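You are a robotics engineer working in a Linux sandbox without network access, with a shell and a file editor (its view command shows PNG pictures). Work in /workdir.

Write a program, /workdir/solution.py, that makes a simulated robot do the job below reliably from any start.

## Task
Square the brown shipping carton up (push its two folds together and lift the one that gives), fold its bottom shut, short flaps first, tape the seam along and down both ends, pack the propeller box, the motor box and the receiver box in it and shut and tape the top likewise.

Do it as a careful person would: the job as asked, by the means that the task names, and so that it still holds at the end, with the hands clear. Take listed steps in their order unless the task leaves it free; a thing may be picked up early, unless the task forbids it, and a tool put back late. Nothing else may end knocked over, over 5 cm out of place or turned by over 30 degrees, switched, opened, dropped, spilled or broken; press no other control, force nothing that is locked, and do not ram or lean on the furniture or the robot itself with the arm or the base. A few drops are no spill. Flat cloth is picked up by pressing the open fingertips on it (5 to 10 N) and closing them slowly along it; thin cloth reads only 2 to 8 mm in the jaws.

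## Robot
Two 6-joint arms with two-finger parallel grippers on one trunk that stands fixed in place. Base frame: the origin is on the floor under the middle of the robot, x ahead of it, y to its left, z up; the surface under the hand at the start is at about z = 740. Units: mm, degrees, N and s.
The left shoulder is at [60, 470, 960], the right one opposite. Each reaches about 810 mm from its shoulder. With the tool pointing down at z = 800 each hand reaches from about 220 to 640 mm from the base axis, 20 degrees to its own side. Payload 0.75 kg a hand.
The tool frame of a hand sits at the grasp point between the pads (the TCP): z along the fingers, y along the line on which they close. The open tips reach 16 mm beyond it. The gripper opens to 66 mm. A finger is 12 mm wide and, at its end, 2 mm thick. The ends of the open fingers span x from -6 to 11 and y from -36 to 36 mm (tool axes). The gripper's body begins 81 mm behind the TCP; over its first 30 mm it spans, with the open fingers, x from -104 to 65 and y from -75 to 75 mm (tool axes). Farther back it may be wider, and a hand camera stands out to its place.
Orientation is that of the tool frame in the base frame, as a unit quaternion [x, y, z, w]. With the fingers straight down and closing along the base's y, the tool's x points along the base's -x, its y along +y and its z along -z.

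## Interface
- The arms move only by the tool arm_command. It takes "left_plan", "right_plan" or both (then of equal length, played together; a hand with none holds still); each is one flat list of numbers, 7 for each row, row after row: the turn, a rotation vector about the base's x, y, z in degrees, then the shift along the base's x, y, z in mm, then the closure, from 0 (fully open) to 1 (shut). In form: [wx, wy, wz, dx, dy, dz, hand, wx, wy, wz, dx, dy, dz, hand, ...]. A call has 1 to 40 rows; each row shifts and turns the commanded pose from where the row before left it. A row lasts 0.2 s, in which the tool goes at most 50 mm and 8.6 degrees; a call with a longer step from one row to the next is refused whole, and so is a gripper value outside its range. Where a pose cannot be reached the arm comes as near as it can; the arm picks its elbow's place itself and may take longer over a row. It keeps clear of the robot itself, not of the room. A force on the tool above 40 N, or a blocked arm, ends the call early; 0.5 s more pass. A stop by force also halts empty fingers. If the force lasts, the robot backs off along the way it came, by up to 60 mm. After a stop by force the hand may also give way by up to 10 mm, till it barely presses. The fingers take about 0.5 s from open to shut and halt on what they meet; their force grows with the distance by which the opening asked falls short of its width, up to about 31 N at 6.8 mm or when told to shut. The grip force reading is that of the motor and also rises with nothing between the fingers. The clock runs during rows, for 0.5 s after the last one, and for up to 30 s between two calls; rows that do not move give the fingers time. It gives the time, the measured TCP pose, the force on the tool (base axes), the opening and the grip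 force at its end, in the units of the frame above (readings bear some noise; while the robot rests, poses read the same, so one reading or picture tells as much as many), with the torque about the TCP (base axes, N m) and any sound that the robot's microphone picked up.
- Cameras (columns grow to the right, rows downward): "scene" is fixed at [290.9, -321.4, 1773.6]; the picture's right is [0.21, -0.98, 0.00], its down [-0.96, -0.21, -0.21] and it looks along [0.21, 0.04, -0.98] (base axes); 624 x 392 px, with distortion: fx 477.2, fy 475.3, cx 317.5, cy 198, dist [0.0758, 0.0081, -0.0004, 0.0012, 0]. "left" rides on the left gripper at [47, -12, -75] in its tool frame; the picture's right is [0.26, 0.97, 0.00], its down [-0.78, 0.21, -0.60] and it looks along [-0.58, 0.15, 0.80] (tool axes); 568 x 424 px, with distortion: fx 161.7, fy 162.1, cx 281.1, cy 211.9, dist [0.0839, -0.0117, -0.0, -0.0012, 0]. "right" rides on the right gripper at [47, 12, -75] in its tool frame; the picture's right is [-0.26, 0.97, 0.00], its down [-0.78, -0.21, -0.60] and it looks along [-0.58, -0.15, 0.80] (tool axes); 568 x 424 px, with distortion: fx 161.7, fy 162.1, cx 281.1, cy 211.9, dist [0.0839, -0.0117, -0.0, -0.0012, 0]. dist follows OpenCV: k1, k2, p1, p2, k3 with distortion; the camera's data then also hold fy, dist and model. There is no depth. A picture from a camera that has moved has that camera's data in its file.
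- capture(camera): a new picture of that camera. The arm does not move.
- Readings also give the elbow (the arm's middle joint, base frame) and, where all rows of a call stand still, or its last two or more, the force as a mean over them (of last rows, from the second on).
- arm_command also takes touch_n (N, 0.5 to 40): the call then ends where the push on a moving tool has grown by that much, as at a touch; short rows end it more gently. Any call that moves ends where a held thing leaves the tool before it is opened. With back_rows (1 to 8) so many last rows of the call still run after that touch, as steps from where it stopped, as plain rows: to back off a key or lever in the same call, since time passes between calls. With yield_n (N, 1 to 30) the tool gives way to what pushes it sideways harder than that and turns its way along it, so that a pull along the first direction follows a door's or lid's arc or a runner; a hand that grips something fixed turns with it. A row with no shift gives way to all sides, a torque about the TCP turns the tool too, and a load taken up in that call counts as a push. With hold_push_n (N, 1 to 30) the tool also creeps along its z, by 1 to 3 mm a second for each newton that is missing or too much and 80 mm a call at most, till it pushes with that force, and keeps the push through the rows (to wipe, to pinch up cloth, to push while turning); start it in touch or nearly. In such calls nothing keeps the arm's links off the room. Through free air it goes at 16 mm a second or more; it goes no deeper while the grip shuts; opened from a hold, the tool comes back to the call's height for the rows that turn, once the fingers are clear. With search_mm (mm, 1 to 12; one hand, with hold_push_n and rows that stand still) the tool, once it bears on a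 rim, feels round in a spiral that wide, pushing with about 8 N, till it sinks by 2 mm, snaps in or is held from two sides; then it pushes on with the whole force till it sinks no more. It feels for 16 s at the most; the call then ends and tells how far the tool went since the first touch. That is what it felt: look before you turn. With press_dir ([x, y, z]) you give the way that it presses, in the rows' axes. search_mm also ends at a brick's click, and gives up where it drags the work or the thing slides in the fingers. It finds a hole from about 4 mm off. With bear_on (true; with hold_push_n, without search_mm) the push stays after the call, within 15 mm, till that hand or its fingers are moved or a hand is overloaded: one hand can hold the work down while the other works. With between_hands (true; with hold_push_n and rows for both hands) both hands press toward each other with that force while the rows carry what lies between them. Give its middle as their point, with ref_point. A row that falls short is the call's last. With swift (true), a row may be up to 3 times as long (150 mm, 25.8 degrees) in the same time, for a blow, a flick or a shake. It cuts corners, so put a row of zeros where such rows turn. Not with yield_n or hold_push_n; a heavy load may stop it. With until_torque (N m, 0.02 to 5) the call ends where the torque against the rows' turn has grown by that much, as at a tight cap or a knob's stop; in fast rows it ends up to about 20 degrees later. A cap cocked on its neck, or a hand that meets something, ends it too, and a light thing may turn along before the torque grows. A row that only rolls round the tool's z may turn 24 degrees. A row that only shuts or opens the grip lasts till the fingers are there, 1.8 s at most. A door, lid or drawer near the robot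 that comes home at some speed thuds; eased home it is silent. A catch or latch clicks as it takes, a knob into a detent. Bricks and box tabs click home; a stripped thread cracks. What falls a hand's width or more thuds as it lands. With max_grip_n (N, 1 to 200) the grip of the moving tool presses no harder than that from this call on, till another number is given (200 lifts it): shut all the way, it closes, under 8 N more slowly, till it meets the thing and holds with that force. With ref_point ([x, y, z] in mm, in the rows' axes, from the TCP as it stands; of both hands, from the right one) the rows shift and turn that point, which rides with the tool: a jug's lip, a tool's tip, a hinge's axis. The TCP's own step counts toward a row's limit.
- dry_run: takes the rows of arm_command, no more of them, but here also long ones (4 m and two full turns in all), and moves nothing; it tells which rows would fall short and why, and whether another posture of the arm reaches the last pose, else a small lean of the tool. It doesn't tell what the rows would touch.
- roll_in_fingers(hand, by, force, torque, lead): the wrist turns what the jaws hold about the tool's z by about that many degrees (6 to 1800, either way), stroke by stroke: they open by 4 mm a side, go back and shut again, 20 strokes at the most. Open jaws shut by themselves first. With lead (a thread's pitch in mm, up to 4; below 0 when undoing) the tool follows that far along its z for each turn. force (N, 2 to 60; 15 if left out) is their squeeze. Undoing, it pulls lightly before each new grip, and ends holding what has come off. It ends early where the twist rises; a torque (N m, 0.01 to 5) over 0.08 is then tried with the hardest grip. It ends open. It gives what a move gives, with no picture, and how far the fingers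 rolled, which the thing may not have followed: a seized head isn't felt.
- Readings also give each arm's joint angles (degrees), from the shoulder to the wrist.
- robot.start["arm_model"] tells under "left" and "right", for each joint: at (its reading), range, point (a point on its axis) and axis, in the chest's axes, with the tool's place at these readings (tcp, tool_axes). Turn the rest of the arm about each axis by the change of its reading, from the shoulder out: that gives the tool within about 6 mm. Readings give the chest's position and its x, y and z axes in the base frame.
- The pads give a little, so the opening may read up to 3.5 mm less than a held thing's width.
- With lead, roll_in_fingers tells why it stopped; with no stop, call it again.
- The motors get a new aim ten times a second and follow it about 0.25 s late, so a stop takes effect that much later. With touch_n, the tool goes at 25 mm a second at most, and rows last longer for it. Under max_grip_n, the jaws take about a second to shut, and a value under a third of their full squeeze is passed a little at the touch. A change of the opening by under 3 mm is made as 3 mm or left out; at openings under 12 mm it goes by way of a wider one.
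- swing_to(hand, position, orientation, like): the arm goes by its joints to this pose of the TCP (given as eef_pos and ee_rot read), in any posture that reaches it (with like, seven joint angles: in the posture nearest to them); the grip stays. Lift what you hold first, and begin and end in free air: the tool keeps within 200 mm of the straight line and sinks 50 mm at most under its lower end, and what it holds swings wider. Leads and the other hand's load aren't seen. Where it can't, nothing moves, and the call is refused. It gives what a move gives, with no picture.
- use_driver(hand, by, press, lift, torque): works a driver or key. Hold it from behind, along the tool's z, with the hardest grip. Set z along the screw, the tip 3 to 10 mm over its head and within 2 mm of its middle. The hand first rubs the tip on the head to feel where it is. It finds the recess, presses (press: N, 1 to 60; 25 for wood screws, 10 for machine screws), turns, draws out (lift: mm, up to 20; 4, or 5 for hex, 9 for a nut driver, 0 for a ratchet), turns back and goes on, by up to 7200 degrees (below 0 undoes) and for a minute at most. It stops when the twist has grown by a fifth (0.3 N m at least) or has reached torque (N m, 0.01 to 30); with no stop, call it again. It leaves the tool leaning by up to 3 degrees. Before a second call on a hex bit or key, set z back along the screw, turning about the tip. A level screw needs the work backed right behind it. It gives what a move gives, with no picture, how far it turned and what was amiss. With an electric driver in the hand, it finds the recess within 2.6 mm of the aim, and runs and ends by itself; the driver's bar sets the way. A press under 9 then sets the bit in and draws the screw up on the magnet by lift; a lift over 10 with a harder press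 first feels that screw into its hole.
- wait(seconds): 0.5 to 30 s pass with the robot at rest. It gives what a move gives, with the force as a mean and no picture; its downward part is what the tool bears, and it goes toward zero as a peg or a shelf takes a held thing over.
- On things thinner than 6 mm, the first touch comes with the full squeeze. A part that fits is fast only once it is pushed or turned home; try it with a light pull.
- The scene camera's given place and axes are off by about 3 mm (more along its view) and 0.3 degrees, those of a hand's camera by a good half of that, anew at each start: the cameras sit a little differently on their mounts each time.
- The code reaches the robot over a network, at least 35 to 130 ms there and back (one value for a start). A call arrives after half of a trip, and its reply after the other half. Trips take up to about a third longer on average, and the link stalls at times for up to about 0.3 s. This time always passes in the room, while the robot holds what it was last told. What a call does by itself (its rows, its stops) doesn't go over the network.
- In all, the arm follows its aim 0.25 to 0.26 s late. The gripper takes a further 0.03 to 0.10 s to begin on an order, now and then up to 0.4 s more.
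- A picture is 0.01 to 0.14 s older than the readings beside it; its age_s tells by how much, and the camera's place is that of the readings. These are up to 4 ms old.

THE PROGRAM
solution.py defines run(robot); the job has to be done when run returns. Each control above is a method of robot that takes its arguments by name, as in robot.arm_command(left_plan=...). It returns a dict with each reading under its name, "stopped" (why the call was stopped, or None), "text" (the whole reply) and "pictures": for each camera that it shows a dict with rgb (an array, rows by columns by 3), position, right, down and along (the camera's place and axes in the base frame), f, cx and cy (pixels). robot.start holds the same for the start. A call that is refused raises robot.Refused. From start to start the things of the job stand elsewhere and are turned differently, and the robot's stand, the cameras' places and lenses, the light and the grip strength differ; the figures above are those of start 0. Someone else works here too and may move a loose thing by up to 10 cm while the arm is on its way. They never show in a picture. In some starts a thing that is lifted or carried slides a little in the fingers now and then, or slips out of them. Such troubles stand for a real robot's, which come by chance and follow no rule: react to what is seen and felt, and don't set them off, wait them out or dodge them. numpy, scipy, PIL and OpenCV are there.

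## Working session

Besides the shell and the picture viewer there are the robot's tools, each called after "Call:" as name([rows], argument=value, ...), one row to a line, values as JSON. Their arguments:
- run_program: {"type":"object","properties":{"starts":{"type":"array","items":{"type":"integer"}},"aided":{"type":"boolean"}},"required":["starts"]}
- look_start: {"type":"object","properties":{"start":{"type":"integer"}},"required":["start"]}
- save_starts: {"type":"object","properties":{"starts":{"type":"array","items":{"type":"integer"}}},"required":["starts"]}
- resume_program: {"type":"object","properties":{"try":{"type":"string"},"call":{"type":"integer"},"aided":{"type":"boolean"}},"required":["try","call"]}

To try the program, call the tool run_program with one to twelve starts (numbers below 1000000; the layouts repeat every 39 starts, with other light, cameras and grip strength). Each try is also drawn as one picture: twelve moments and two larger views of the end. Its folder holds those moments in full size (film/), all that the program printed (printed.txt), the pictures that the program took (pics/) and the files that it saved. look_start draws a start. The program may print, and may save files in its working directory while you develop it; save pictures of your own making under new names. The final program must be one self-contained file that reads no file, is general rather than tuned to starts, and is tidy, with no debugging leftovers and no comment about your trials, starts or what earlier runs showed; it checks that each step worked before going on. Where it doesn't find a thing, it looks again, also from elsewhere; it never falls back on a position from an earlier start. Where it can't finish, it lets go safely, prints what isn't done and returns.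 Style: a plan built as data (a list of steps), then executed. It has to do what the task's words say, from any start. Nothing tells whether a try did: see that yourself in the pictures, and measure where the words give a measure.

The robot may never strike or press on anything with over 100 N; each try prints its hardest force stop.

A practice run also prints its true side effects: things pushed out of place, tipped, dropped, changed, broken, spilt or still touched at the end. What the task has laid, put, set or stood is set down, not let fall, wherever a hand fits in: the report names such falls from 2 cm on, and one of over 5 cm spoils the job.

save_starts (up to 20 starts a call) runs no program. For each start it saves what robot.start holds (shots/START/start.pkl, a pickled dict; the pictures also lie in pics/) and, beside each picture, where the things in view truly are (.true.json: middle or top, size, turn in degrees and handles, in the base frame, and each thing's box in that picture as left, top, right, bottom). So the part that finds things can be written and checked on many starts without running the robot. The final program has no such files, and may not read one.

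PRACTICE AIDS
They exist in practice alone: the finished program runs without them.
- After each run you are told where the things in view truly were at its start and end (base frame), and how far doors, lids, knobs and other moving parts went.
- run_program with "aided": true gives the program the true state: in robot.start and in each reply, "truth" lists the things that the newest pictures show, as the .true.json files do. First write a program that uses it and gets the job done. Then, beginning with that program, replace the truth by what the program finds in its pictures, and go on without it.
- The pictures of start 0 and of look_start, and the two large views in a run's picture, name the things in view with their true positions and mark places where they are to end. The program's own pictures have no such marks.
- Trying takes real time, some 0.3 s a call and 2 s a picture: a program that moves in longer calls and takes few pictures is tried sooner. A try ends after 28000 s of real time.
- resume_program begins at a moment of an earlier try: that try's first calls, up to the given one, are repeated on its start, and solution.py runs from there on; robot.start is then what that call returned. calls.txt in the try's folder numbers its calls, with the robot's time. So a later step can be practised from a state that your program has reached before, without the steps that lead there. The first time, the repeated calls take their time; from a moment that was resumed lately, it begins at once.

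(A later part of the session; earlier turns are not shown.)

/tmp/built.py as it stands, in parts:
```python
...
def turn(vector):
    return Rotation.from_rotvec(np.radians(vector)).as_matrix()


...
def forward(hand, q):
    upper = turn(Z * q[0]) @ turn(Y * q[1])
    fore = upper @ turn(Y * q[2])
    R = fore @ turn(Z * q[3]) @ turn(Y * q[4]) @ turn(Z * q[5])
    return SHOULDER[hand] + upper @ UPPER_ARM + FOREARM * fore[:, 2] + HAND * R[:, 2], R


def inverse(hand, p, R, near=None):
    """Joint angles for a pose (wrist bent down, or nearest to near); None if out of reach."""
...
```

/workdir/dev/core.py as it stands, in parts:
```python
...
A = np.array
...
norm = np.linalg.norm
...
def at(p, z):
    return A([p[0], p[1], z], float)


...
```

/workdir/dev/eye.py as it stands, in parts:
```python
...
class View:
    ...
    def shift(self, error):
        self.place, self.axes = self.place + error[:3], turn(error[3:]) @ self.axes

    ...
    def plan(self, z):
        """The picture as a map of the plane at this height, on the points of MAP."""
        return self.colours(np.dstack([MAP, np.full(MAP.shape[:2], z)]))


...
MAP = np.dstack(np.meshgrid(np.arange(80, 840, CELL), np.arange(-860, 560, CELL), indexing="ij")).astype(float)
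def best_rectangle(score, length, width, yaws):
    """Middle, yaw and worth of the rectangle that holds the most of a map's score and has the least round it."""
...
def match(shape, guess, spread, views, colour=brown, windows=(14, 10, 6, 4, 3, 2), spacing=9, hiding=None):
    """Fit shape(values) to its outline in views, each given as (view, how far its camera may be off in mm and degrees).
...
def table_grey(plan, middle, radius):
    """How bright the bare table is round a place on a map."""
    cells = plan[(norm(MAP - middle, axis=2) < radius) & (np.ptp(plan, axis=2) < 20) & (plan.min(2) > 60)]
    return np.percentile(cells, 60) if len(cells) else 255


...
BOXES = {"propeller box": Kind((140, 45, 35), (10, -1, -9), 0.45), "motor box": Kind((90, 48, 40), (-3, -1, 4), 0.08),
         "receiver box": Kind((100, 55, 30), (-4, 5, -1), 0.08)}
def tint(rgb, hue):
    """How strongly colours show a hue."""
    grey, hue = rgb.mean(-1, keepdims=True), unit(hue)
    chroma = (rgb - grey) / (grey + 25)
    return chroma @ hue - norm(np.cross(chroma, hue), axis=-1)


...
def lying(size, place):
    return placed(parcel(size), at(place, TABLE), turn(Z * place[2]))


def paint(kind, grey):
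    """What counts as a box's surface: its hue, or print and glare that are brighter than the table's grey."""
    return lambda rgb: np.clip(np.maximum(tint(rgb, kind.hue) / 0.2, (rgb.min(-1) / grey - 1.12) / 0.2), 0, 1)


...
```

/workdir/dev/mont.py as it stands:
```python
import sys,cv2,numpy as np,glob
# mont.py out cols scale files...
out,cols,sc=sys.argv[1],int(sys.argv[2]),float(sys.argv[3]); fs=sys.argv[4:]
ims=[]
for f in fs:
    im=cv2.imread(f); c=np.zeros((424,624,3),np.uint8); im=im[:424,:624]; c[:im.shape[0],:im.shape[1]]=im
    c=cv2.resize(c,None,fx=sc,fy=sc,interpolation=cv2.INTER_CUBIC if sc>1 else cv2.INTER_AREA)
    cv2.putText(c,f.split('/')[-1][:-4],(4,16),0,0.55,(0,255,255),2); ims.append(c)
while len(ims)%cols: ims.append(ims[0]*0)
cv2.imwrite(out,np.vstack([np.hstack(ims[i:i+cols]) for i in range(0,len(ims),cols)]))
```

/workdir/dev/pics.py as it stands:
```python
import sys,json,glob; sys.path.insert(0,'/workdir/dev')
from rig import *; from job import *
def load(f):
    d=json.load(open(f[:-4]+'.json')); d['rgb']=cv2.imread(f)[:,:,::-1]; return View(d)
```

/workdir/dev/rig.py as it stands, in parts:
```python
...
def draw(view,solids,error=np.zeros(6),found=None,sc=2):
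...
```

Call:
run_program(starts=[22,5,7,2,0,34,38,19,36,27], aided=true)

```text
start 22: the program ran to its end; ended at 422 s after 214 calls; force stops 0; side effects: none; picture: runs/082_start22/film.png
truly, at the start (base frame, mm): brown shipping carton middle [336.0, -79.0, 742.0], turned -102.0 degrees; propeller box middle [423.0, 168.0, 757.0], turned 67.0 degrees; brown shipping carton inside top [292.0, -70.0, 828.0], turned -102.0 degrees; motor box middle [226.0, 160.0, 760.0], turned -127.0 degrees; receiver box middle [558.0, 172.0, 755.0], turned -63.0 degrees; red tape gun middle [475.0, -531.0, 769.0], turned -15.0 degrees; brown shipping carton right top flap middle [383.0, -298.0, 745.0], turned to -0.0 degrees (shut 90.0, open 0.0); brown shipping carton back top flap middle [394.0, -264.0, 752.0], turned to 0.0 degrees (shut 90.0, open 0.0); brown shipping carton right wall middle [295.0, -280.0, 745.0], turned to 2.0 degrees (shut 90.0, open 0.0); brown shipping carton back wall middle [302.0, -245.0, 752.0], turned to 178.0 degrees (shut 90.0, open 0.0); brown shipping carton left wall middle [343.0, -45.0, 749.0], turned to 2.0 degrees (shut 90.0, open 0.0); brown shipping carton left bottom flap middle [255.0, -27.0, 749.0], turned to 0.0 degrees (shut 90.0, open 0.0); brown shipping carton left top flap middle [431.0, -63.0, 749.0], turned to 0.0 degrees (shut 90.0, open 0.0); brown shipping carton front bottom flap middle [244.0, -60.0, 742.0], turned to 0.0 degrees (shut 90.0, open 0.0); brown shipping carton back bottom flap middle [210.0, -227.0, 752.0], turned to 0.0 degrees (shut 90.0, open 0.0); brown shipping carton front top flap middle [428.0, -98.0, 742.0], turned to 0.0 degrees (shut 90.0, open 0.0)
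truly, at the end (base frame, mm): brown shipping carton middle [336.0, -79.0, 742.0], turned -102.0 degrees; propeller box middle [423.0, 168.0, 757.0], turned 67.0 degrees; brown shipping carton inside top [292.0, -70.0, 828.0], turned -102.0 degrees; motor box middle [322.0, 284.0, 760.0], turned 0.0 degrees; receiver box middle [558.0, 172.0, 755.0], turned -63.0 degrees; brown shipping carton right wall middle [295.0, -280.0, 745.0], turned to 2.0 degrees (shut 90.0, open 0.0); brown shipping carton right bottom flap middle [207.0, -262.0, 745.0], turned to -0.0 degrees (shut 90.0, open 0.0); brown shipping carton back wall middle [302.0, -245.0, 752.0], turned to 178.0 degrees (shut 90.0, open 0.0); brown shipping carton right top flap middle [383.0, -298.0, 745.0], turned to -0.0 degrees (shut 90.0, open 0.0); brown shipping carton back bottom flap middle [210.0, -227.0, 752.0], turned to 0.0 degrees (shut 90.0, open 0.0); brown shipping carton back top flap middle [394.0, -264.0, 752.0], turned to 0.0 degrees (shut 90.0, open 0.0); red tape gun middle [475.0, -531.0, 769.0], turned -15.0 degrees
truly, parts that move: brown shipping carton right top flap turns from 90 (shut) to 0 (open) degrees: -0 at the start, -0 to -0 on the way, -0 at the end; brown shipping carton back top flap turns from 90 (shut) to 0 (open) degrees: 0 at the start, 0 to 0 on the way, 0 at the end; brown shipping carton right wall turns from 90 (shut) to 0 (open) degrees: 2 at the start, 2 to 2 on the way, 2 at the end; brown shipping carton back wall turns from 90 (shut) to 0 (open) degrees: 178 at the start, 178 to 178 on the way, 178 at the end; brown shipping carton left wall turns from 90 (shut) to 0 (open) degrees: 2 at the start, 2 to 2 on the way, 2 at the end; brown shipping carton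 left bottom flap turns from 90 (shut) to 0 (open) degrees: 0 at the start, 0 to 0 on the way, 0 at the end; brown shipping carton left top flap turns from 90 (shut) to 0 (open) degrees: 0 at the start, 0 to 0 on the way, 0 at the end; brown shipping carton front bottom flap turns from 90 (shut) to 0 (open) degrees: 0 at the start, 0 to 0 on the way, 0 at the end

start 5: the program ran to its end; ended at 980 s after 547 calls; force stops 0; side effects: none; picture: runs/082_start5/film.png
truly, at the start (base frame, mm): brown shipping carton middle [362.0, -232.0, 742.0], turned -94.0 degrees; propeller box middle [382.0, 4.0, 757.0], turned -169.0 degrees; brown shipping carton inside top [317.0, -228.0, 828.0], turned -94.0 degrees; motor box middle [323.0, 141.0, 760.0], turned 172.0 degrees; receiver box middle [560.0, 62.0, 755.0], turned -45.0 degrees; brown shipping carton back wall middle [350.0, -401.0, 752.0], turned to 178.0 degrees (shut 90.0, open 0.0); brown shipping carton back top flap middle [444.0, -408.0, 752.0], turned to 0.0 degrees (shut 90.0, open 0.0); brown shipping carton back bottom flap middle [256.0, -395.0, 752.0], turned to 0.0 degrees (shut 90.0, open 0.0); leaflet middle [635.0, -267.0, 873.0], turned -91.0 degrees; brown shipping carton front top flap middle [455.0, -238.0, 742.0], turned to 0.0 degrees (shut 90.0, open 0.0); brown shipping carton left top flap middle [454.0, -203.0, 749.0], turned to 0.0 degrees (shut 90.0, open 0.0); brown shipping carton left wall middle [364.0, -197.0, 749.0], turned to 2.0 degrees (shut 90.0, open 0.0); brown shipping carton left bottom flap middle [275.0, -190.0, 749.0], turned to 0.0 degrees (shut 90.0, open 0.0); brown shipping carton front bottom flap middle [268.0, -225.0, 742.0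], turned to 0.0 degrees (shut 90.0, open 0.0); red tape gun middle [430.0, -654.0, 769.0], turned -4.0 degrees
truly, at the end (base frame, mm): brown shipping carton middle [391.0, -28.0, 792.0], turned -19.0 degrees; brown shipping carton back wall middle [340.0, -194.0, 792.0], turned to 92.3 degrees (shut 90.0, open 0.0); brown shipping carton back top flap middle [354.0, -153.0, 843.0], turned to 90.1 degrees (shut 90.0, open 0.0); brown shipping carton right top flap middle [439.0, -138.0, 837.0], turned to 92.9 degrees (shut 90.0, open 0.0); brown shipping carton left top flap middle [292.0, -83.0, 836.0], turned to 94.8 degrees (shut 90.0, open 0.0); red tape gun middle [463.0, -654.0, 769.0], turned -3.0 degrees; brown shipping carton front top flap middle [377.0, -68.0, 843.0], turned to 90.4 degrees (shut 90.0, open 0.0)
truly, parts that move: brown shipping carton back wall turns from 90 (shut) to 0 (open) degrees: 178 at the start, 45.2 to 178 on the way, 92.3 at the end; brown shipping carton back top flap turns from 90 (shut) to 0 (open) degrees: 0 at the start, -63.7 to 90.4 on the way, 90.1 at the end; brown shipping carton back bottom flap turns from 90 (shut) to 0 (open) degrees: 0 at the start, -62.3 to 90.4 on the way, 90 at the end; brown shipping carton front top flap turns from 90 (shut) to 0 (open) degrees: 0 at the start, -64.8 to 90.4 on the way, 90.4 at the end; brown shipping carton left top flap turns from 90 (shut) to 0 (open) degrees: 0 at the start, -0.9 to 161.4 on the way, 94.8 at the end; brown shipping carton left wall turns from 90 (shut) to 0 (open) degrees: 2 at the start, 2 to 134.8 on the way, 87.7 at the end; brown shipping carton left bottom flap turns from 90 (shut) to 0 (open) degrees: 0 at the start, -1.3 to 158.7 on the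 way, 89.8 at the end; brown shipping carton front bottom flap turns from 90 (shut) to 0 (open) degrees: 0 at the start, -7 to 90.4 on the way, 90 at the end

start 7: the program ran to its end; ended at 474 s after 231 calls; force stops 0; side effects: none; picture: runs/082_start7/film.png
truly, at the start (base frame, mm): brown shipping carton middle [358.0, -87.0, 742.0], turned -90.0 degrees; propeller box middle [438.0, 136.0, 757.0], turned -81.0 degrees; brown shipping carton inside top [313.0, -88.0, 828.0], turned -90.0 degrees; motor box middle [307.0, 244.0, 760.0], turned -111.0 degrees; receiver box middle [588.0, 163.0, 755.0], turned 159.0 degrees; brown shipping carton left wall middle [358.0, -52.0, 749.0], turned to 2.0 degrees (shut 90.0, open 0.0); brown shipping carton left bottom flap middle [268.0, -53.0, 749.0], turned to 0.0 degrees (shut 90.0, open 0.0); brown shipping carton left top flap middle [447.0, -51.0, 749.0], turned to 0.0 degrees (shut 90.0, open 0.0); brown shipping carton front bottom flap middle [264.0, -88.0, 742.0], turned to 0.0 degrees (shut 90.0, open 0.0); brown shipping carton front top flap middle [452.0, -86.0, 742.0], turned to 0.0 degrees (shut 90.0, open 0.0); brown shipping carton back bottom flap middle [265.0, -258.0, 752.0], turned to 0.0 degrees (shut 90.0, open 0.0); brown shipping carton back wall middle [359.0, -257.0, 752.0], turned to 178.0 degrees (shut 90.0, open 0.0); brown shipping carton back top flap middle [453.0, -256.0, 752.0], turned to 0.0 degrees (shut 90.0, open 0.0)
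truly, at the end (base frame, mm): brown shipping carton middle [348.0, -66.0, 876.0], turned 170.0 degrees; propeller box middle [409.0, 292.0, 757.0], turned 1.0 degrees; brown shipping carton inside top [332.0, -151.0, 921.0], turned 170.0 degrees; motor box middle [276.0, 290.0, 760.0], turned 1.0 degrees; receiver box middle [542.0, 292.0, 755.0], turned -180.0 degrees; brown shipping carton back bottom flap middle [316.0, -201.0, 953.0], turned to 53.2 degrees (shut 90.0, open 0.0); brown shipping carton back wall middle [310.0, -235.0, 876.0], turned to 92.3 degrees (shut 90.0, open 0.0); brown shipping carton right bottom flap middle [251.0, -138.0, 920.0], turned to 94.2 degrees (shut 90.0, open 0.0); brown shipping carton back top flap middle [310.0, -234.0, 783.0], turned to 0.9 degrees (shut 90.0, open 0.0); brown shipping carton left bottom flap middle [407.0, -163.0, 921.0], turned to 93.1 degrees (shut 90.0, open 0.0); brown shipping carton right wall middle [209.0, -128.0, 876.0], turned to 87.7 degrees (shut 90.0, open 0.0); brown shipping carton front bottom flap middle [341.0, -100.0, 953.0], turned to 53.5 degrees (shut 90.0, open 0.0); brown shipping carton left wall middle [449.0, -173.0, 876.0], turned to 87.7 degrees (shut 90.0, open 0.0); red tape gun middle [467.0, -491.0, 769.0], turned -26.0 degrees; brown shipping carton right top flap middle [210.0, -128.0, 787.0], turned to 1.2 degrees (shut 90.0, open 0.0)
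truly, parts that move: brown shipping carton left wall turns from 90 (shut) to 0 (open) degrees: 2 at the start, 2 to 135 on the way, 87.7 at the end; brown shipping carton left bottom flap turns from 90 (shut) to 0 (open) degrees: 0 at the start, -0.7 to 158.7 on the way, 93.1 at the end; brown shipping carton left top flap turns from 90 (shut) to 0 (open) degrees: 0 at the start, -1.2 to 0 on the way, -0.9 at the end; brown shipping carton front bottom flap turns from 90 (shut) to 0 (open) degrees: 0 at the start, -7 to 90.4 on the way, 53.5 at the end; brown shipping carton front top flap turns from 90 (shut) to 0 (open) degrees: 0 at the start, -0.3 to 1.5 on the way, 0.8 at the end; brown shipping carton back bottom flap turns from 90 (shut) to 0 (open) degrees: 0 at the start, -64 to 90.4 on the way, 53.2 at the end; brown shipping carton back wall turns from 90 (shut) to 0 (open) degrees: 178 at the start, 45 to 178 on the way, 92.3 at the end; brown shipping carton back top flap turns from 90 (shut) to 0 (open) degrees: 0 at the start, -1.2 to 2.6 on the way, 0.9 at the end

start 2: the program ran to its end; ended at 405 s after 196 calls; force stops 0; side effects: none; picture: runs/082_start2/film.png
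truly, at the start (base frame, mm): brown shipping carton middle [258.0, -121.0, 742.0], turned -90.0 degrees; propeller box middle [397.0, 203.0, 757.0], turned -120.0 degrees; brown shipping carton inside top [214.0, -121.0, 828.0], turned -90.0 degrees; motor box middle [384.0, 37.0, 760.0], turned -34.0 degrees; receiver box middle [506.0, 179.0, 755.0], turned 78.0 degrees; brown shipping carton back top flap middle [351.0, -292.0, 752.0], turned to 0.0 degrees (shut 90.0, open 0.0); brown shipping carton back wall middle [257.0, -291.0, 752.0], turned to 178.0 degrees (shut 90.0, open 0.0); brown shipping carton front top flap middle [352.0, -122.0, 742.0], turned to 0.0 degrees (shut 90.0, open 0.0); brown shipping carton left top flap middle [348.0, -87.0, 749.0], turned to 0.0 degrees (shut 90.0, open 0.0); brown shipping carton left wall middle [258.0, -86.0, 749.0], turned to 2.0 degrees (shut 90.0, open 0.0); brown shipping carton back bottom flap middle [164.0, -291.0, 752.0], turned to 0.0 degrees (shut 90.0, open 0.0); brown shipping carton front bottom flap middle [164.0, -121.0, 742.0], turned to 0.0 degrees (shut 90.0, open 0.0); brown shipping carton left bottom flap middle [168.0, -86.0, 749.0], turned to 0.0 degrees (shut 90.0, open 0.0); leaflet middle [692.0, -157.0, 873.0], turned -99.0 degrees
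truly, at the end (base frame, mm): brown shipping carton middle [258.0, -121.0, 742.0], turned -90.0 degrees; propeller box middle [397.0, 203.0, 757.0], turned -120.0 degrees; brown shipping carton inside top [214.0, -121.0, 828.0], turned -90.0 degrees; motor box middle [384.0, 37.0, 760.0], turned -34.0 degrees; receiver box middle [506.0, 179.0, 755.0], turned 78.0 degrees; brown shipping carton back wall middle [257.0, -291.0, 752.0], turned to 178.0 degrees (shut 90.0, open 0.0); brown shipping carton back bottom flap middle [164.0, -291.0, 752.0], turned to 0.0 degrees (shut 90.0, open 0.0); brown shipping carton back top flap middle [351.0, -292.0, 752.0], turned to 0.0 degrees (shut 90.0, open 0.0); red tape gun middle [454.0, -590.0, 769.0], turned 11.0 degrees; brown shipping carton front bottom flap middle [164.0, -121.0, 742.0], turned to 0.0 degrees (shut 90.0, open 0.0)
truly, parts that move: brown shipping carton back top flap turns from 90 (shut) to 0 (open) degrees: 0 at the start, 0 to 0 on the way, 0 at the end; brown shipping carton back wall turns from 90 (shut) to 0 (open) degrees: 178 at the start, 178 to 178 on the way, 178 at the end; brown shipping carton front top flap turns from 90 (shut) to 0 (open) degrees: 0 at the start, 0 to 0 on the way, 0 at the end; brown shipping carton left top flap turns from 90 (shut) to 0 (open) degrees: 0 at the start, 0 to 0 on the way, 0 at the end; brown shipping carton left wall turns from 90 (shut) to 0 (open) degrees: 2 at the start, 2 to 2 on the way, 2 at the end; brown shipping carton back bottom flap turns from 90 (shut) to 0 (open) degrees: 0 at the start, 0 to 0 on the way, 0 at the end; brown shipping carton front bottom flap turns from 90 (shut) to 0 (open) degrees: 0 at the start, 0 to 0 on the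 way, 0 at the end; brown shipping carton left bottom flap turns from 90 (shut) to 0 (open) degrees: 0 at the start, 0 to 0 on the way, 0 at the end

start 0: the program ran to its end; ended at 674 s after 380 calls; force stops 0; side effects: none; picture: runs/082_start0/film.png
truly, at the start (base frame, mm): brown shipping carton middle [500.0, -244.0, 742.0], turned -83.0 degrees; propeller box middle [535.0, 101.0, 757.0], turned -159.0 degrees; brown shipping carton inside top [455.0, -250.0, 828.0], turned -83.0 degrees; motor box middle [435.0, -39.0, 760.0], turned 26.0 degrees; receiver box middle [573.0, -38.0, 755.0], turned 43.0 degrees; brown shipping carton front bottom flap middle [407.0, -256.0, 742.0], turned to 0.0 degrees (shut 90.0, open 0.0); brown shipping carton left bottom flap middle [406.0, -221.0, 749.0], turned to 0.0 degrees (shut 90.0, open 0.0); brown shipping carton back bottom flap middle [428.0, -425.0, 752.0], turned to 0.0 degrees (shut 90.0, open 0.0); brown shipping carton left wall middle [495.0, -210.0, 749.0], turned to 2.0 degrees (shut 90.0, open 0.0); brown shipping carton back wall middle [521.0, -413.0, 752.0], turned to 178.0 degrees (shut 90.0, open 0.0); brown shipping carton left top flap middle [584.0, -198.0, 749.0], turned to 0.0 degrees (shut 90.0, open 0.0); brown shipping carton front top flap middle [593.0, -232.0, 742.0], turned to 0.0 degrees (shut 90.0, open 0.0); brown shipping carton back top flap middle [614.0, -401.0, 752.0], turned to 0.0 degrees (shut 90.0, open 0.0)
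truly, at the end (base frame, mm): brown shipping carton middle [396.0, 93.0, 792.0], turned 1.0 degrees; propeller box middle [372.0, 1.0, 765.0], turned -88.0 degrees; brown shipping carton inside top [397.0, 6.0, 748.0], turned 1.0 degrees; motor box middle [502.0, 267.0, 760.0], turned -179.0 degrees; receiver box middle [423.0, 33.0, 761.0], turned 92.0 degrees; brown shipping carton front top flap middle [395.0, 115.0, 880.0], turned to -31.3 degrees (shut 90.0, open 0.0); brown shipping carton back top flap middle [406.0, -103.0, 880.0], turned to -32.1 degrees (shut 90.0, open 0.0)
truly, parts that move: brown shipping carton front bottom flap turns from 90 (shut) to 0 (open) degrees: 0 at the start, -7.2 to 90.4 on the way, 90.3 at the end; brown shipping carton left bottom flap turns from 90 (shut) to 0 (open) degrees: 0 at the start, -1.5 to 158.4 on the way, 90 at the end; brown shipping carton back bottom flap turns from 90 (shut) to 0 (open) degrees: 0 at the start, -56.3 to 90.4 on the way, 90 at the end; brown shipping carton left wall turns from 90 (shut) to 0 (open) degrees: 2 at the start, 2 to 135 on the way, 87.8 at the end; brown shipping carton back wall turns from 90 (shut) to 0 (open) degrees: 178 at the start, 45 to 178 on the way, 92.2 at the end; brown shipping carton left top flap turns from 90 (shut) to 0 (open) degrees: 0 at the start, -1.3 to 0 on the way, -1 at the end; brown shipping carton front top flap turns from 90 (shut) to 0 (open) degrees: 0 at the start, -64.4 to 1.3 on the way, -31.3 at the end; brown shipping carton back top flap turns from 90 (shut) to 0 (open) degrees: 0 at the start, -66 to 3.2 on the way, -32.1 at the end

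start 34: the program ran to its end; ended at 787 s after 442 calls; force stops 0; side effects: none; picture: runs/082_start34/film.png
truly, at the start (base frame, mm): propeller box middle [536.0, 84.0, 757.0], turned -4.0 degrees; brown shipping carton inside top [406.0, -129.0, 828.0], turned -100.0 degrees; motor box middle [310.0, 94.0, 760.0], turned -62.0 degrees; receiver box middle [563.0, 183.0, 755.0], turned -37.0 degrees; brown shipping carton back wall middle [421.0, -304.0, 752.0], turned to 178.0 degrees (shut 90.0, open 0.0); brown shipping carton back bottom flap middle [329.0, -288.0, 752.0], turned to 0.0 degrees (shut 90.0, open 0.0); brown shipping carton back top flap middle [514.0, -320.0, 752.0], turned to 0.0 degrees (shut 90.0, open 0.0); brown shipping carton right bottom flap middle [327.0, -324.0, 745.0], turned to -0.0 degrees (shut 90.0, open 0.0); brown shipping carton front bottom flap middle [358.0, -121.0, 742.0], turned to 0.0 degrees (shut 90.0, open 0.0); brown shipping carton left wall middle [456.0, -102.0, 749.0], turned to 2.0 degrees (shut 90.0, open 0.0); brown shipping carton left bottom flap middle [367.0, -87.0, 749.0], turned to 0.0 degrees (shut 90.0, open 0.0); brown shipping carton front top flap middle [543.0, -153.0, 742.0], turned to 0.0 degrees (shut 90.0, open 0.0); brown shipping carton left top flap middle [545.0, -117.0, 749.0], turned to 0.0 degrees (shut 90.0, open 0.0); leaflet middle [756.0, -202.0, 873.0], turned -95.0 degrees; red tape gun middle [557.0, -583.0, 769.0], turned 34.0 degrees
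truly, at the end (base frame, mm): brown shipping carton middle [382.0, -20.0, 792.0], turned -20.0 degrees; brown shipping carton back wall middle [329.0, -186.0, 792.0], turned to 92.2 degrees (shut 90.0, open 0.0); brown shipping carton back top flap middle [344.0, -145.0, 843.0], turned to 90.1 degrees (shut 90.0, open 0.0); brown shipping carton right top flap middle [429.0, -131.0, 837.0], turned to 93.1 degrees (shut 90.0, open 0.0); brown shipping carton left top flap middle [282.0, -75.0, 837.0], turned to 92.7 degrees (shut 90.0, open 0.0)
truly, parts that move: brown shipping carton back wall turns from 90 (shut) to 0 (open) degrees: 178 at the start, 45 to 178 on the way, 92.2 at the end; brown shipping carton back bottom flap turns from 90 (shut) to 0 (open) degrees: 0 at the start, -63.8 to 90.4 on the way, 90 at the end; brown shipping carton back top flap turns from 90 (shut) to 0 (open) degrees: 0 at the start, -64 to 90.4 on the way, 90.1 at the end; brown shipping carton right bottom flap turns from 90 (shut) to 0 (open) degrees: -0 at the start, -0 to 161.8 on the way, 89.8 at the end; brown shipping carton front bottom flap turns from 90 (shut) to 0 (open) degrees: 0 at the start, -7 to 90.4 on the way, 90 at the end; brown shipping carton left wall turns from 90 (shut) to 0 (open) degrees: 2 at the start, 2 to 135 on the way, 87.8 at the end; brown shipping carton left bottom flap turns from 90 (shut) to 0 (open) degrees: 0 at the start, -1.3 to 158.5 on the way, 89.8 at the end; brown shipping carton front top flap turns from 90 (shut) to 0 (open) degrees: 0 at the start, -60.2 to 90.4 on the way, 90.3 at the end

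start 38: the program ran to its end; ended at 153 s after 109 calls; force stops 0; side effects: none; picture: runs/082_start38/film.png
truly, at the start (base frame, mm): propeller box middle [473.0, -43.0, 757.0], turned 79.0 degrees; brown shipping carton inside top [449.0, -268.0, 828.0], turned -112.0 degrees; motor box middle [351.0, 70.0, 760.0], turned -85.0 degrees; receiver box middle [576.0, -28.0, 755.0], turned -62.0 degrees; brown shipping carton back bottom flap middle [340.0, -407.0, 752.0], turned to 0.0 degrees (shut 90.0, open 0.0); brown shipping carton front bottom flap middle [404.0, -250.0, 742.0], turned to 0.0 degrees (shut 90.0, open 0.0); brown shipping carton left bottom flap middle [420.0, -218.0, 749.0], turned to 0.0 degrees (shut 90.0, open 0.0); brown shipping carton back wall middle [427.0, -442.0, 752.0], turned to 178.0 degrees (shut 90.0, open 0.0); brown shipping carton left wall middle [504.0, -252.0, 749.0], turned to 2.0 degrees (shut 90.0, open 0.0); brown shipping carton back top flap middle [514.0, -477.0, 752.0], turned to 0.0 degrees (shut 90.0, open 0.0); brown shipping carton front top flap middle [578.0, -320.0, 742.0], turned to 0.0 degrees (shut 90.0, open 0.0); brown shipping carton left top flap middle [587.0, -286.0, 749.0], turned to 0.0 degrees (shut 90.0, open 0.0)
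truly, at the end (base frame, mm): propeller box middle [406.0, 42.0, 757.0], turned 79.0 degrees; brown shipping carton inside top [449.0, -268.0, 828.0], turned -112.0 degrees; motor box middle [312.0, 269.0, 760.0], turned 0.0 degrees; receiver box middle [576.0, -28.0, 755.0], turned -62.0 degrees; brown shipping carton back bottom flap middle [340.0, -407.0, 752.0], turned to 0.0 degrees (shut 90.0, open 0.0); brown shipping carton back wall middle [427.0, -442.0, 752.0], turned to 178.0 degrees (shut 90.0, open 0.0); brown shipping carton front bottom flap middle [404.0, -250.0, 742.0], turned to 0.0 degrees (shut 90.0, open 0.0); brown shipping carton back top flap middle [514.0, -477.0, 752.0], turned to 0.0 degrees (shut 90.0, open 0.0); brown shipping carton left bottom flap middle [420.0, -218.0, 749.0], turned to 0.0 degrees (shut 90.0, open 0.0); brown shipping carton left wall middle [504.0, -252.0, 749.0], turned to 2.0 degrees (shut 90.0, open 0.0)
truly, parts that move: brown shipping carton back bottom flap turns from 90 (shut) to 0 (open) degrees: 0 at the start, 0 to 0 on the way, 0 at the end; brown shipping carton front bottom flap turns from 90 (shut) to 0 (open) degrees: 0 at the start, 0 to 0 on the way, 0 at the end; brown shipping carton left bottom flap turns from 90 (shut) to 0 (open) degrees: 0 at the start, 0 to 0 on the way, 0 at the end; brown shipping carton back wall turns from 90 (shut) to 0 (open) degrees: 178 at the start, 178 to 178 on the way, 178 at the end; brown shipping carton left wall turns from 90 (shut) to 0 (open) degrees: 2 at the start, 2 to 2 on the way, 2 at the end; brown shipping carton back top flap turns from 90 (shut) to 0 (open) degrees: 0 at the start, 0 to 0 on the way, 0 at the end; brown shipping carton front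 top flap turns from 90 (shut) to 0 (open) degrees: 0 at the start, 0 to 0 on the way, 0 at the end; brown shipping carton left top flap turns from 90 (shut) to 0 (open) degrees: 0 at the start, 0 to 0 on the way, 0 at the end

start 19: the program ran to its end; ended at 832 s after 467 calls; force stops 0; side effects: none; picture: runs/082_start19/film.png
truly, at the start (base frame, mm): brown shipping carton middle [388.0, -232.0, 742.0], turned -64.0 degrees; propeller box middle [390.0, 180.0, 757.0], turned -94.0 degrees; brown shipping carton inside top [348.0, -251.0, 828.0], turned -64.0 degrees; motor box middle [323.0, -34.0, 760.0], turned 45.0 degrees; receiver box middle [631.0, 69.0, 755.0], turned -146.0 degrees; brown shipping carton back wall middle [463.0, -384.0, 752.0], turned to 178.0 degrees (shut 90.0, open 0.0); brown shipping carton back bottom flap middle [378.0, -425.0, 752.0], turned to 0.0 degrees (shut 90.0, open 0.0); brown shipping carton left wall middle [372.0, -200.0, 749.0], turned to 2.0 degrees (shut 90.0, open 0.0); brown shipping carton front bottom flap middle [303.0, -273.0, 742.0], turned to 0.0 degrees (shut 90.0, open 0.0); brown shipping carton left bottom flap middle [292.0, -240.0, 749.0], turned to 0.0 degrees (shut 90.0, open 0.0); brown shipping carton back top flap middle [547.0, -343.0, 752.0], turned to 0.0 degrees (shut 90.0, open 0.0); brown shipping carton front top flap middle [472.0, -190.0, 742.0], turned to 0.0 degrees (shut 90.0, open 0.0); brown shipping carton left top flap middle [453.0, -160.0, 749.0], turned to 0.0 degrees (shut 90.0, open 0.0); leaflet middle [742.0, -264.0, 873.0], turned -86.0 degrees
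truly, at the end (base frame, mm): brown shipping carton middle [394.0, -20.0, 792.0], turned -19.0 degrees; brown shipping carton back wall middle [342.0, -186.0, 792.0], turned to 92.3 degrees (shut 90.0, open 0.0); brown shipping carton back top flap middle [356.0, -145.0, 843.0], turned to 90.1 degrees (shut 90.0, open 0.0); brown shipping carton left top flap middle [294.0, -75.0, 837.0], turned to 92.9 degrees (shut 90.0, open 0.0); brown shipping carton right top flap middle [442.0, -130.0, 837.0], turned to 93.4 degrees (shut 90.0, open 0.0)
truly, parts that move: brown shipping carton back wall turns from 90 (shut) to 0 (open) degrees: 178 at the start, 45 to 178 on the way, 92.3 at the end; brown shipping carton back bottom flap turns from 90 (shut) to 0 (open) degrees: 0 at the start, -60.8 to 90.3 on the way, 90 at the end; brown shipping carton left wall turns from 90 (shut) to 0 (open) degrees: 2 at the start, 2 to 135 on the way, 87.7 at the end; brown shipping carton front bottom flap turns from 90 (shut) to 0 (open) degrees: 0 at the start, -6.3 to 90.3 on the way, 90 at the end; brown shipping carton left bottom flap turns from 90 (shut) to 0 (open) degrees: 0 at the start, -0.2 to 157.3 on the way, 89.8 at the end; brown shipping carton back top flap turns from 90 (shut) to 0 (open) degrees: 0 at the start, -61 to 90.4 on the way, 90.1 at the end; brown shipping carton front top flap turns from 90 (shut) to 0 (open) degrees: 0 at the start, -62.3 to 90.4 on the way, 90.3 at the end; brown shipping carton left top flap turns from 90 (shut) to 0 (open) degrees: 0 at the start, -1.3 to 158.4 on the way, 92.9 at the end

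start 36: the program ran to its end; ended at 470 s after 258 calls; force stops 0; side effects: none; picture: runs/082_start36/film.png
truly, at the start (base frame, mm): propeller box middle [655.0, 156.0, 757.0], turned -73.0 degrees; brown shipping carton inside top [454.0, -172.0, 828.0], turned -95.0 degrees; motor box middle [520.0, 51.0, 760.0], turned 27.0 degrees; receiver box middle [526.0, 170.0, 755.0], turned 171.0 degrees; brown shipping carton left bottom flap middle [412.0, -133.0, 749.0], turned to 0.0 degrees (shut 90.0, open 0.0); brown shipping carton front bottom flap middle [405.0, -167.0, 742.0], turned to 0.0 degrees (shut 90.0, open 0.0); brown shipping carton left wall middle [501.0, -141.0, 749.0], turned to 2.0 degrees (shut 90.0, open 0.0); brown shipping carton back bottom flap middle [389.0, -337.0, 752.0], turned to 0.0 degrees (shut 90.0, open 0.0); brown shipping carton right bottom flap middle [389.0, -372.0, 745.0], turned to -0.0 degrees (shut 90.0, open 0.0); brown shipping carton back wall middle [482.0, -345.0, 752.0], turned to 178.0 degrees (shut 90.0, open 0.0); brown shipping carton left top flap middle [591.0, -150.0, 749.0], turned to 0.0 degrees (shut 90.0, open 0.0); brown shipping carton front top flap middle [592.0, -185.0, 742.0], turned to 0.0 degrees (shut 90.0, open 0.0)
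truly, at the end (base frame, mm): brown shipping carton middle [498.0, -176.0, 742.0], turned -95.0 degrees; propeller box middle [655.0, 156.0, 757.0], turned -73.0 degrees; brown shipping carton inside top [454.0, -172.0, 828.0], turned -95.0 degrees; motor box middle [471.0, 295.0, 760.0], turned -179.0 degrees; receiver box middle [359.0, 293.0, 755.0], turned -180.0 degrees; brown shipping carton right bottom flap middle [389.0, -372.0, 745.0], turned to -0.0 degrees (shut 90.0, open 0.0); brown shipping carton back bottom flap middle [389.0, -337.0, 752.0], turned to 0.0 degrees (shut 90.0, open 0.0); brown shipping carton back wall middle [482.0, -345.0, 752.0], turned to 178.0 degrees (shut 90.0, open 0.0); brown shipping carton front bottom flap middle [405.0, -167.0, 742.0], turned to 0.0 degrees (shut 90.0, open 0.0)
truly, parts that move: brown shipping carton left bottom flap turns from 90 (shut) to 0 (open) degrees: 0 at the start, 0 to 0 on the way, 0 at the end; brown shipping carton front bottom flap turns from 90 (shut) to 0 (open) degrees: 0 at the start, 0 to 0 on the way, 0 at the end; brown shipping carton left wall turns from 90 (shut) to 0 (open) degrees: 2 at the start, 2 to 2 on the way, 2 at the end; brown shipping carton back bottom flap turns from 90 (shut) to 0 (open) degrees: 0 at the start, 0 to 0 on the way, 0 at the end; brown shipping carton right bottom flap turns from 90 (shut) to 0 (open) degrees: -0 at the start, -0 to -0 on the way, -0 at the end; brown shipping carton back wall turns from 90 (shut) to 0 (open) degrees: 178 at the start, 178 to 178 on the way, 178 at the end; brown shipping carton left top flap turns from 90 (shut) to 0 (open) degrees: 0 at the start, 0 to 0 on the way, 0 at the end; brown shipping carton front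 top flap turns from 90 (shut) to 0 (open) degrees: 0 at the start, 0 to 0 on the way, 0 at the end

start 27: the program ran to its end; ended at 820 s after 458 calls; force stops 0; side effects: none; picture: runs/082_start27/film.png
truly, at the start (base frame, mm): propeller box middle [384.0, 261.0, 757.0], turned -29.0 degrees; brown shipping carton inside top [418.0, -89.0, 828.0], turned -115.0 degrees; motor box middle [317.0, 114.0, 760.0], turned 51.0 degrees; receiver box middle [652.0, 129.0, 755.0], turned 80.0 degrees; brown shipping carton back bottom flap middle [302.0, -222.0, 752.0], turned to 0.0 degrees (shut 90.0, open 0.0); brown shipping carton front bottom flap middle [373.0, -68.0, 742.0], turned to 0.0 degrees (shut 90.0, open 0.0); brown shipping carton left bottom flap middle [392.0, -38.0, 749.0], turned to 0.0 degrees (shut 90.0, open 0.0); brown shipping carton back wall middle [387.0, -262.0, 752.0], turned to 178.0 degrees (shut 90.0, open 0.0); brown shipping carton left wall middle [473.0, -75.0, 749.0], turned to 2.0 degrees (shut 90.0, open 0.0); brown shipping carton back top flap middle [473.0, -301.0, 752.0], turned to 0.0 degrees (shut 90.0, open 0.0); brown shipping carton front top flap middle [544.0, -147.0, 742.0], turned to 0.0 degrees (shut 90.0, open 0.0); brown shipping carton left top flap middle [555.0, -113.0, 749.0], turned to 0.0 degrees (shut 90.0, open 0.0)
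truly, at the end (base frame, mm): brown shipping carton middle [387.0, -19.0, 792.0], turned -19.0 degrees; brown shipping carton back wall middle [337.0, -185.0, 792.0], turned to 92.3 degrees (shut 90.0, open 0.0); brown shipping carton back top flap middle [351.0, -145.0, 843.0], turned to 90.2 degrees (shut 90.0, open 0.0); brown shipping carton right top flap middle [436.0, -129.0, 837.0], turned to 93.1 degrees (shut 90.0, open 0.0); brown shipping carton left top flap middle [288.0, -75.0, 837.0], turned to 93.2 degrees (shut 90.0, open 0.0)
truly, parts that move: brown shipping carton back bottom flap turns from 90 (shut) to 0 (open) degrees: 0 at the start, -62.4 to 90.4 on the way, 90 at the end; brown shipping carton front bottom flap turns from 90 (shut) to 0 (open) degrees: 0 at the start, -7.2 to 90.3 on the way, 90 at the end; brown shipping carton left bottom flap turns from 90 (shut) to 0 (open) degrees: 0 at the start, -0.1 to 156.1 on the way, 89.8 at the end; brown shipping carton back wall turns from 90 (shut) to 0 (open) degrees: 178 at the start, 45 to 178 on the way, 92.3 at the end; brown shipping carton left wall turns from 90 (shut) to 0 (open) degrees: 2 at the start, 2 to 135 on the way, 87.7 at the end; brown shipping carton back top flap turns from 90 (shut) to 0 (open) degrees: 0 at the start, -61.8 to 90.5 on the way, 90.2 at the end; brown shipping carton front top flap turns from 90 (shut) to 0 (open) degrees: 0 at the start, -63 to 90.4 on the way, 90.3 at the end; brown shipping carton left top flap turns from 90 (shut) to 0 (open) degrees: 0 at the start, -1 to 158.9 on the way, 93.2 at the end
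```

```bash
cd /workdir; dev/S 082
```

```text
== 082_start0: FAILED pack the propeller box [380 674s  [1.0, 1.0, 1.0  0.82 1.0; 0.03 0.64; 0.22 0.68; 0.04 0.65; 0.21 0.65; 0.03 0.65; 0.2 0.65; 0.02 0.63; 0.19 0.68;
     pack the propeller box: the left hand cannot reach [ 400.    0. 1000.]
     pack the propeller box: the left hand cannot reach [ 400.    0. 1000.]
     pack the propeller box: the left hand cannot reach [ 400.    0. 1000.]
     pack the propeller box: the left hand cannot reach [ 400.    0. 1000.]
== 082_start19: ALL DONE [467 832s  [1.0, 1.0, 1.0 [1.0, 1.0, 1.0  0.51 1.0; 0.6 0.76; 0.92 1.0;
== 082_start2: FAILED set the boxes aside [196 405s  
     set the boxes aside: the left hand finds no grip on the propeller box
     set the boxes aside: the left hand finds no grip on the propeller box
     set the boxes aside: the left hand finds no grip on the propeller box
     set the boxes aside: the left hand finds no grip on the propeller box
== 082_start22: FAILED set the boxes aside [214 422s  
     set the boxes aside: the left hand finds no grip on the propeller box
     set the boxes aside: the left hand finds no grip on the propeller box
     set the boxes aside: the left hand finds no grip on the propeller box
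     set the boxes aside: the left hand finds no grip on the propeller box
== 082_start27: ALL DONE [458 820s  [1.0, 1.0, 1.0 [1.0, 1.0, 1.0  0.89 1.0; 0.32 0.81; 1.06 1.0;
== 082_start34: ALL DONE [442 787s  [1.0, 1.0, 1.0 [1.0, 1.0, 1.0  1.08 1.0; 0.68 0.85; 1.22 1.0;
== 082_start36: FAILED set the boxes aside [258 470s  
     set the boxes aside: the left hand finds no grip on the propeller box
     set the boxes aside: the left hand finds no grip on the propeller box
     set the boxes aside: the left hand finds no grip on the propeller box
     set the boxes aside: the left hand finds no grip on the propeller box
== 082_start38: FAILED set the boxes aside [109 153s  
     set the boxes aside: the propeller box is not in sight
     set the boxes aside: the propeller box is not in sight
     set the boxes aside: the propeller box is not in sight
     set the boxes aside: the propeller box is not in sight
== 082_start5: ALL DONE [547 980s  [1.0, 0.3, 1 [1.0, 1.0, 1.0 [1.0, 1.0, 1.0  0.86 1.0; 0.8 0.99; 0.96 1.0;
     set the boxes aside: the fingers came down on the propeller box
     shut and tape the bottom: it did not work
== 082_start7: FAILED shut and tape the bottom [231 474s  [0.97, 0.2, 1 [0.97, 0.1, 1 [0.97, 0.3, 1 
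     shut and tape the bottom: stopped in row 21 (right hand): the held thing left the tool; the commanded pose is now the measured one
     shut and tape the bottom: the tape gun lies where the right hand cannot take it
     shut and tape the bottom: the tape gun lies where the right hand cannot take it
     shut and tape the bottom: the tape gun lies where the right hand cannot take it
```

```bash
cd /workdir; for s in 2 22 36 38; do echo == $s; grep -E "box prop" runs/082_start$s/log.txt | head -7 | cut -c1-110; done; grep -E "leaflet" runs/082_start{22,5,7}/log.txt | cut -c1-200; sed -n '/== make_room/,/== roomy/p' runs/082_start22/log.txt | cut -c1-100
```

```text
== 2
   box propeller box [395.4 205.   58.5] 0.87 [[397.0, 203.0, 757.0], -120.0]
   box propeller box None 0 [[397.0, 203.0, 757.0], -120.0]
   box propeller box [395.3 205.   58.6] 0.89 [[397.0, 203.0, 757.0], -120.0]
   box propeller box None 0 [[397.0, 203.0, 757.0], -120.0]
   box propeller box [395.3 205.   58.6] 0.87 [[397.0, 203.0, 757.0], -120.0]
   box propeller box None 0 [[397.0, 203.0, 757.0], -120.0]
   box propeller box [395.4 204.9  58.6] 0.88 [[397.0, 203.0, 757.0], -120.0]
== 22
   box propeller box [421.6 177.6  66. ] 1.0 [[423.0, 168.0, 757.0], 67.0]
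   box propeller box None 0 [[423.0, 168.0, 757.0], 67.0]
   box propeller box [421.6 177.6  65.9] 1.0 [[423.0, 168.0, 757.0], 67.0]
   box propeller box None 0 [[423.0, 168.0, 757.0], 67.0]
   box propeller box [421.6 177.6  65.9] 1.0 [[423.0, 168.0, 757.0], 67.0]
   box propeller box None 0 [[423.0, 168.0, 757.0], 67.0]
   box propeller box [421.6 177.6  65.9] 0.98 [[423.0, 168.0, 757.0], 67.0]
== 36
   box propeller box [667.5 153.7 106.6] 1.0 [[655.0, 156.0, 757.0], -73.0]
   box propeller box None 0 [[655.0, 156.0, 757.0], -73.0]
   box propeller box [667.3 153.5 106.9] 0.99 [[655.0, 156.0, 757.0], -73.0]
   box propeller box None 0 [[655.0, 156.0, 757.0], -73.0]
   box propeller box [667.4 153.8 106.7] 1.0 [[655.0, 156.0, 757.0], -73.0]
   box propeller box None 0 [[655.0, 156.0, 757.0], -73.0]
   box propeller box [667.5 153.7 106.8] 0.99 [[655.0, 156.0, 757.0], -73.0]
== 38
   box propeller box [478.2 -41.8  79. ] 0.98 [[473.0, -43.0, 757.0], 79.0]
   box propeller box [478.2 -39.7  79.2] 1.0 [[473.0, -43.0, 757.0], 79.0]
   box propeller box None 0 [[406.0, 42.0, 757.0], 79.0]
   box propeller box None 0 [[406.0, 42.0, 757.0], 79.0]
   box propeller box None 0 [[406.0, 42.0, 757.0], 79.0]
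   box propeller box None 0 [[406.0, 42.0, 757.0], 79.0]
   box propeller box None 0 [[406.0, 42.0, 757.0], 79.0]
runs/082_start22/log.txt:   edges [196. 192. 196.] [400. 400. 400.] leaflet [ 506. -144.  -87.]
runs/082_start22/log.txt:   leaflet [ 547.9 -141.8  -87. ] [ 550. -140.  -87.] {'name': 'leaflet', 'centre': [650.0, -149.0, 873.0], 'size': [420.0, 193.0, 265.0], 'yaw': -88.0, 'tilt': 0, 'foot_top_z
runs/082_start5/log.txt:   edges [200. 200. 200.] [356. 356. 400.] leaflet [ 538. -268.  -91.]
runs/082_start5/log.txt:   leaflet [ 566.7 -268.5  -91. ] [ 566. -260.  -91.] {'name': 'leaflet', 'centre': [662.0, -264.0, 873.0], 'size': [420.0, 193.0, 265.0], 'yaw': -90.0, 'tilt': 0, 'foot_top_z'
runs/082_start7/log.txt:   edges [200. 200. 196.] [400. 400. 400.] leaflet [ 586. -176.  -81.]
runs/082_start7/log.txt:   leaflet [ 600.5 -173.7  -81. ] [ 602. -172.  -81.] {'name': 'leaflet', 'centre': [695.0, -146.0, 873.0], 'size': [420.0, 193.0, 265.0], 'yaw': -81.0, 'tilt': 0, 'foot_top_z'
== make_room
[25 43s]  R p[490 -144 814] e[-2 1 -7] r[0 0 0] F[-6 -7 2] w66
[26 44s]  R p[492 -145 815] e[-1 0 -6] r[0 0 0] F[8 7 -6] w66
[27 45s]  R p[493 -145 818] e[0 -1 -2] r[0 0 0] F[10 9 -5] w66
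[28 47s]  R p[502 -143 784] e[2 1 4] r[0 0 0] F[-7 -7 3] w66
[29 48s]  R p[501 -145 781] e[0 0 0] r[0 0 0] F[2 2 2] w66
[30 50s]  R p[553 -139 783] e[-2 3 2] r[0 0 0] F[-13 -8 4] w66
[31 52s]  R p[534 -144 815] e[0 -2 -6] r[0 1 0] F[11 9 -5] w66
[32 56s]  R p[237 -440 1050] e[-3 0 0] r[0 -1 0] F[3 1 2] w66
   leaflet [ 547.9 -141.8  -87. ] [ 550. -140.  -87.] {'name': 'leaflet', 'centre': [650.0, -149.0, 
== roomy
```

```bash
cd /workdir; p(){ ls runs/082_start$1/pics/*$2.png | tail -$3 | head -1; }; python3 dev/mont.py v/a.png 3 0.75 $(p 2 left 1) $(p 22 left 1) $(p 36 left 1) $(p 38 left 1) $(p 38 scene 1) $(p 0 scene 1); echo $(p 2 left 1) $(p 22 left 1) $(p 36 left 1) $(p 38 left 1) $(p 38 scene 1) $(p 0 scene 1)
```

```text
runs/082_start2/pics/208_left.png runs/082_start22/pics/228_left.png runs/082_start36/pics/274_left.png runs/082_start38/pics/122_left.png runs/082_start38/pics/113_scene.png runs/082_start0/pics/410_scene.png
```

View /workdir/v/a.png

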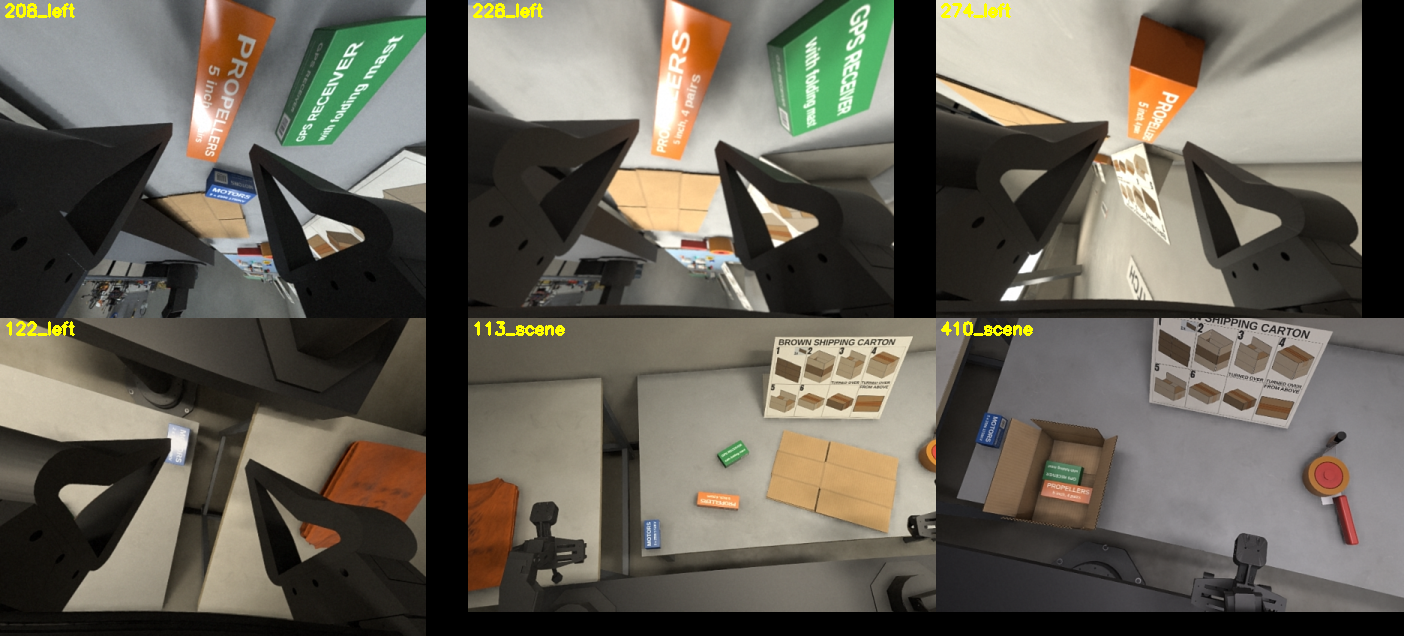

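```bash
cd /workdir; ls runs/082_start2/ runs/082_start2/pics | head -30 | tr '\n' ' '; cat >> dev/pics.py <<'E'
def calibrated(f):
    """the view of a saved picture as the program had it"""
    import os
    d=os.path.dirname(os.path.dirname(f)); job=pickle.load(open(glob.glob(d+'/0_*.pkl')[0],'rb')); v=load(f); cam=f[:-4].split('_')[-1]
    if cam=='scene': v.shift(job.eyes.scene_error); return v
    place,axes=job.eyes.mounts[cam]; R=v.axes@axes.T; p=v.place-R@A([47,-12*SIDE[cam],-75.]); q=inverse(cam,p,R)
    p,R=forward(cam,q+job.body[cam].offset); v.place,v.axes=p+R@place,R@axes; return v
E
cat > /tmp/t.py <<'E'
import sys; sys.path.insert(0,'/workdir/dev')
from pics import *
import eye
C=[('2/pics/208_left',(397,203,-120)),('22/pics/228_left',(423,168,67)),('36/pics/274_left',(655,156,-73)),('38/pics/113_scene',(406,42,79))]
ims=[]
for f,t in C:
    v=calibrated('/workdir/runs/082_start'+f+'.png'); kind=BOXES['propeller box']; plan=v.plan(775); T=tint(plan,kind.hue)
    score = cv2.morphologyEx(np.clip((T - kind.faintest) / 0.15, 0, 1), cv2.MORPH_CLOSE, np.ones((4, 4))); score += 0.3 * (plan.max(2) == 0)
    m=distance
    loc=(MAP-t[:2])@turn(Z*t[2])[:2,:2]; ins=(abs(loc)<[66,19]).all(2)
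    print(f,np.percentile(T[ins],[10,50,90]).round(2),best_rectangle(score*(norm(MAP-t[:2],axis=2)<200),140,45,range(0,180,8)))
    sc=v.lens[0,0]/norm(v.place-at(t,775))
    fit=match(lambda place: lying(kind.size, place), t, [15, 15, 10], [(v, 0, 0)],paint(kind, table_grey(plan, t[:2], 130)), [max(2, round(sc * mm)) for mm in (24, 18, 12, 8, 5, 3)], spacing=5)
    print(fit.values,fit.share,sc)
    ims.append(cv2.resize(draw(v,lying(kind.size,fit.values),found=fit.edges[0]),(700,520)))
cv2.imwrite('/workdir/v/a.png',np.vstack([np.hstack(ims[:2]),np.hstack(ims[2:])]))
E
python3 /tmp/t.py
```

```text
runs/082_start2/: 0_18.pkl 1_24.pkl 2_24.pkl calls.txt film film.png log.txt pics printed.txt solution.py  runs/082_start2/pics: 000_left.json 000_left.png 000_right.json 000_right.png 000_scene.json 000_scene.png 002_scene.json 002_scene.png 003_scene.json 003_scene.png 006_left.json 006_left.png 007_right.json 007_right.png 009_left.json 009_left.png 010_right.json 2/pics/208_left [0.1 0.3 0.8] (array([448., 292.]), 56, np.float32(0.33242968))
[ 391.6  205.3 -120.6] 0.9722222222222222 1.1851342719067717
22/pics/228_left [0.  0.3 0.6] (array([484., 272.]), 48, np.float32(0.29247382))
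[417.9 178.   66.8] 0.9054054054054054 1.114350077745751
36/pics/274_left [0.  0.4 0.8] (array([652., 204.]), 112, np.float32(0.5682989))
[664.4 147.5 -73.2] 0.5111111111111111 1.0910105784209996
38/pics/113_scene [0.2 0.3 0.5] (array([416.,  44.]), 80, np.float32(0.13881403))
[411.3  42.3  79.5] 0.978494623655914 0.3933944046376917
```

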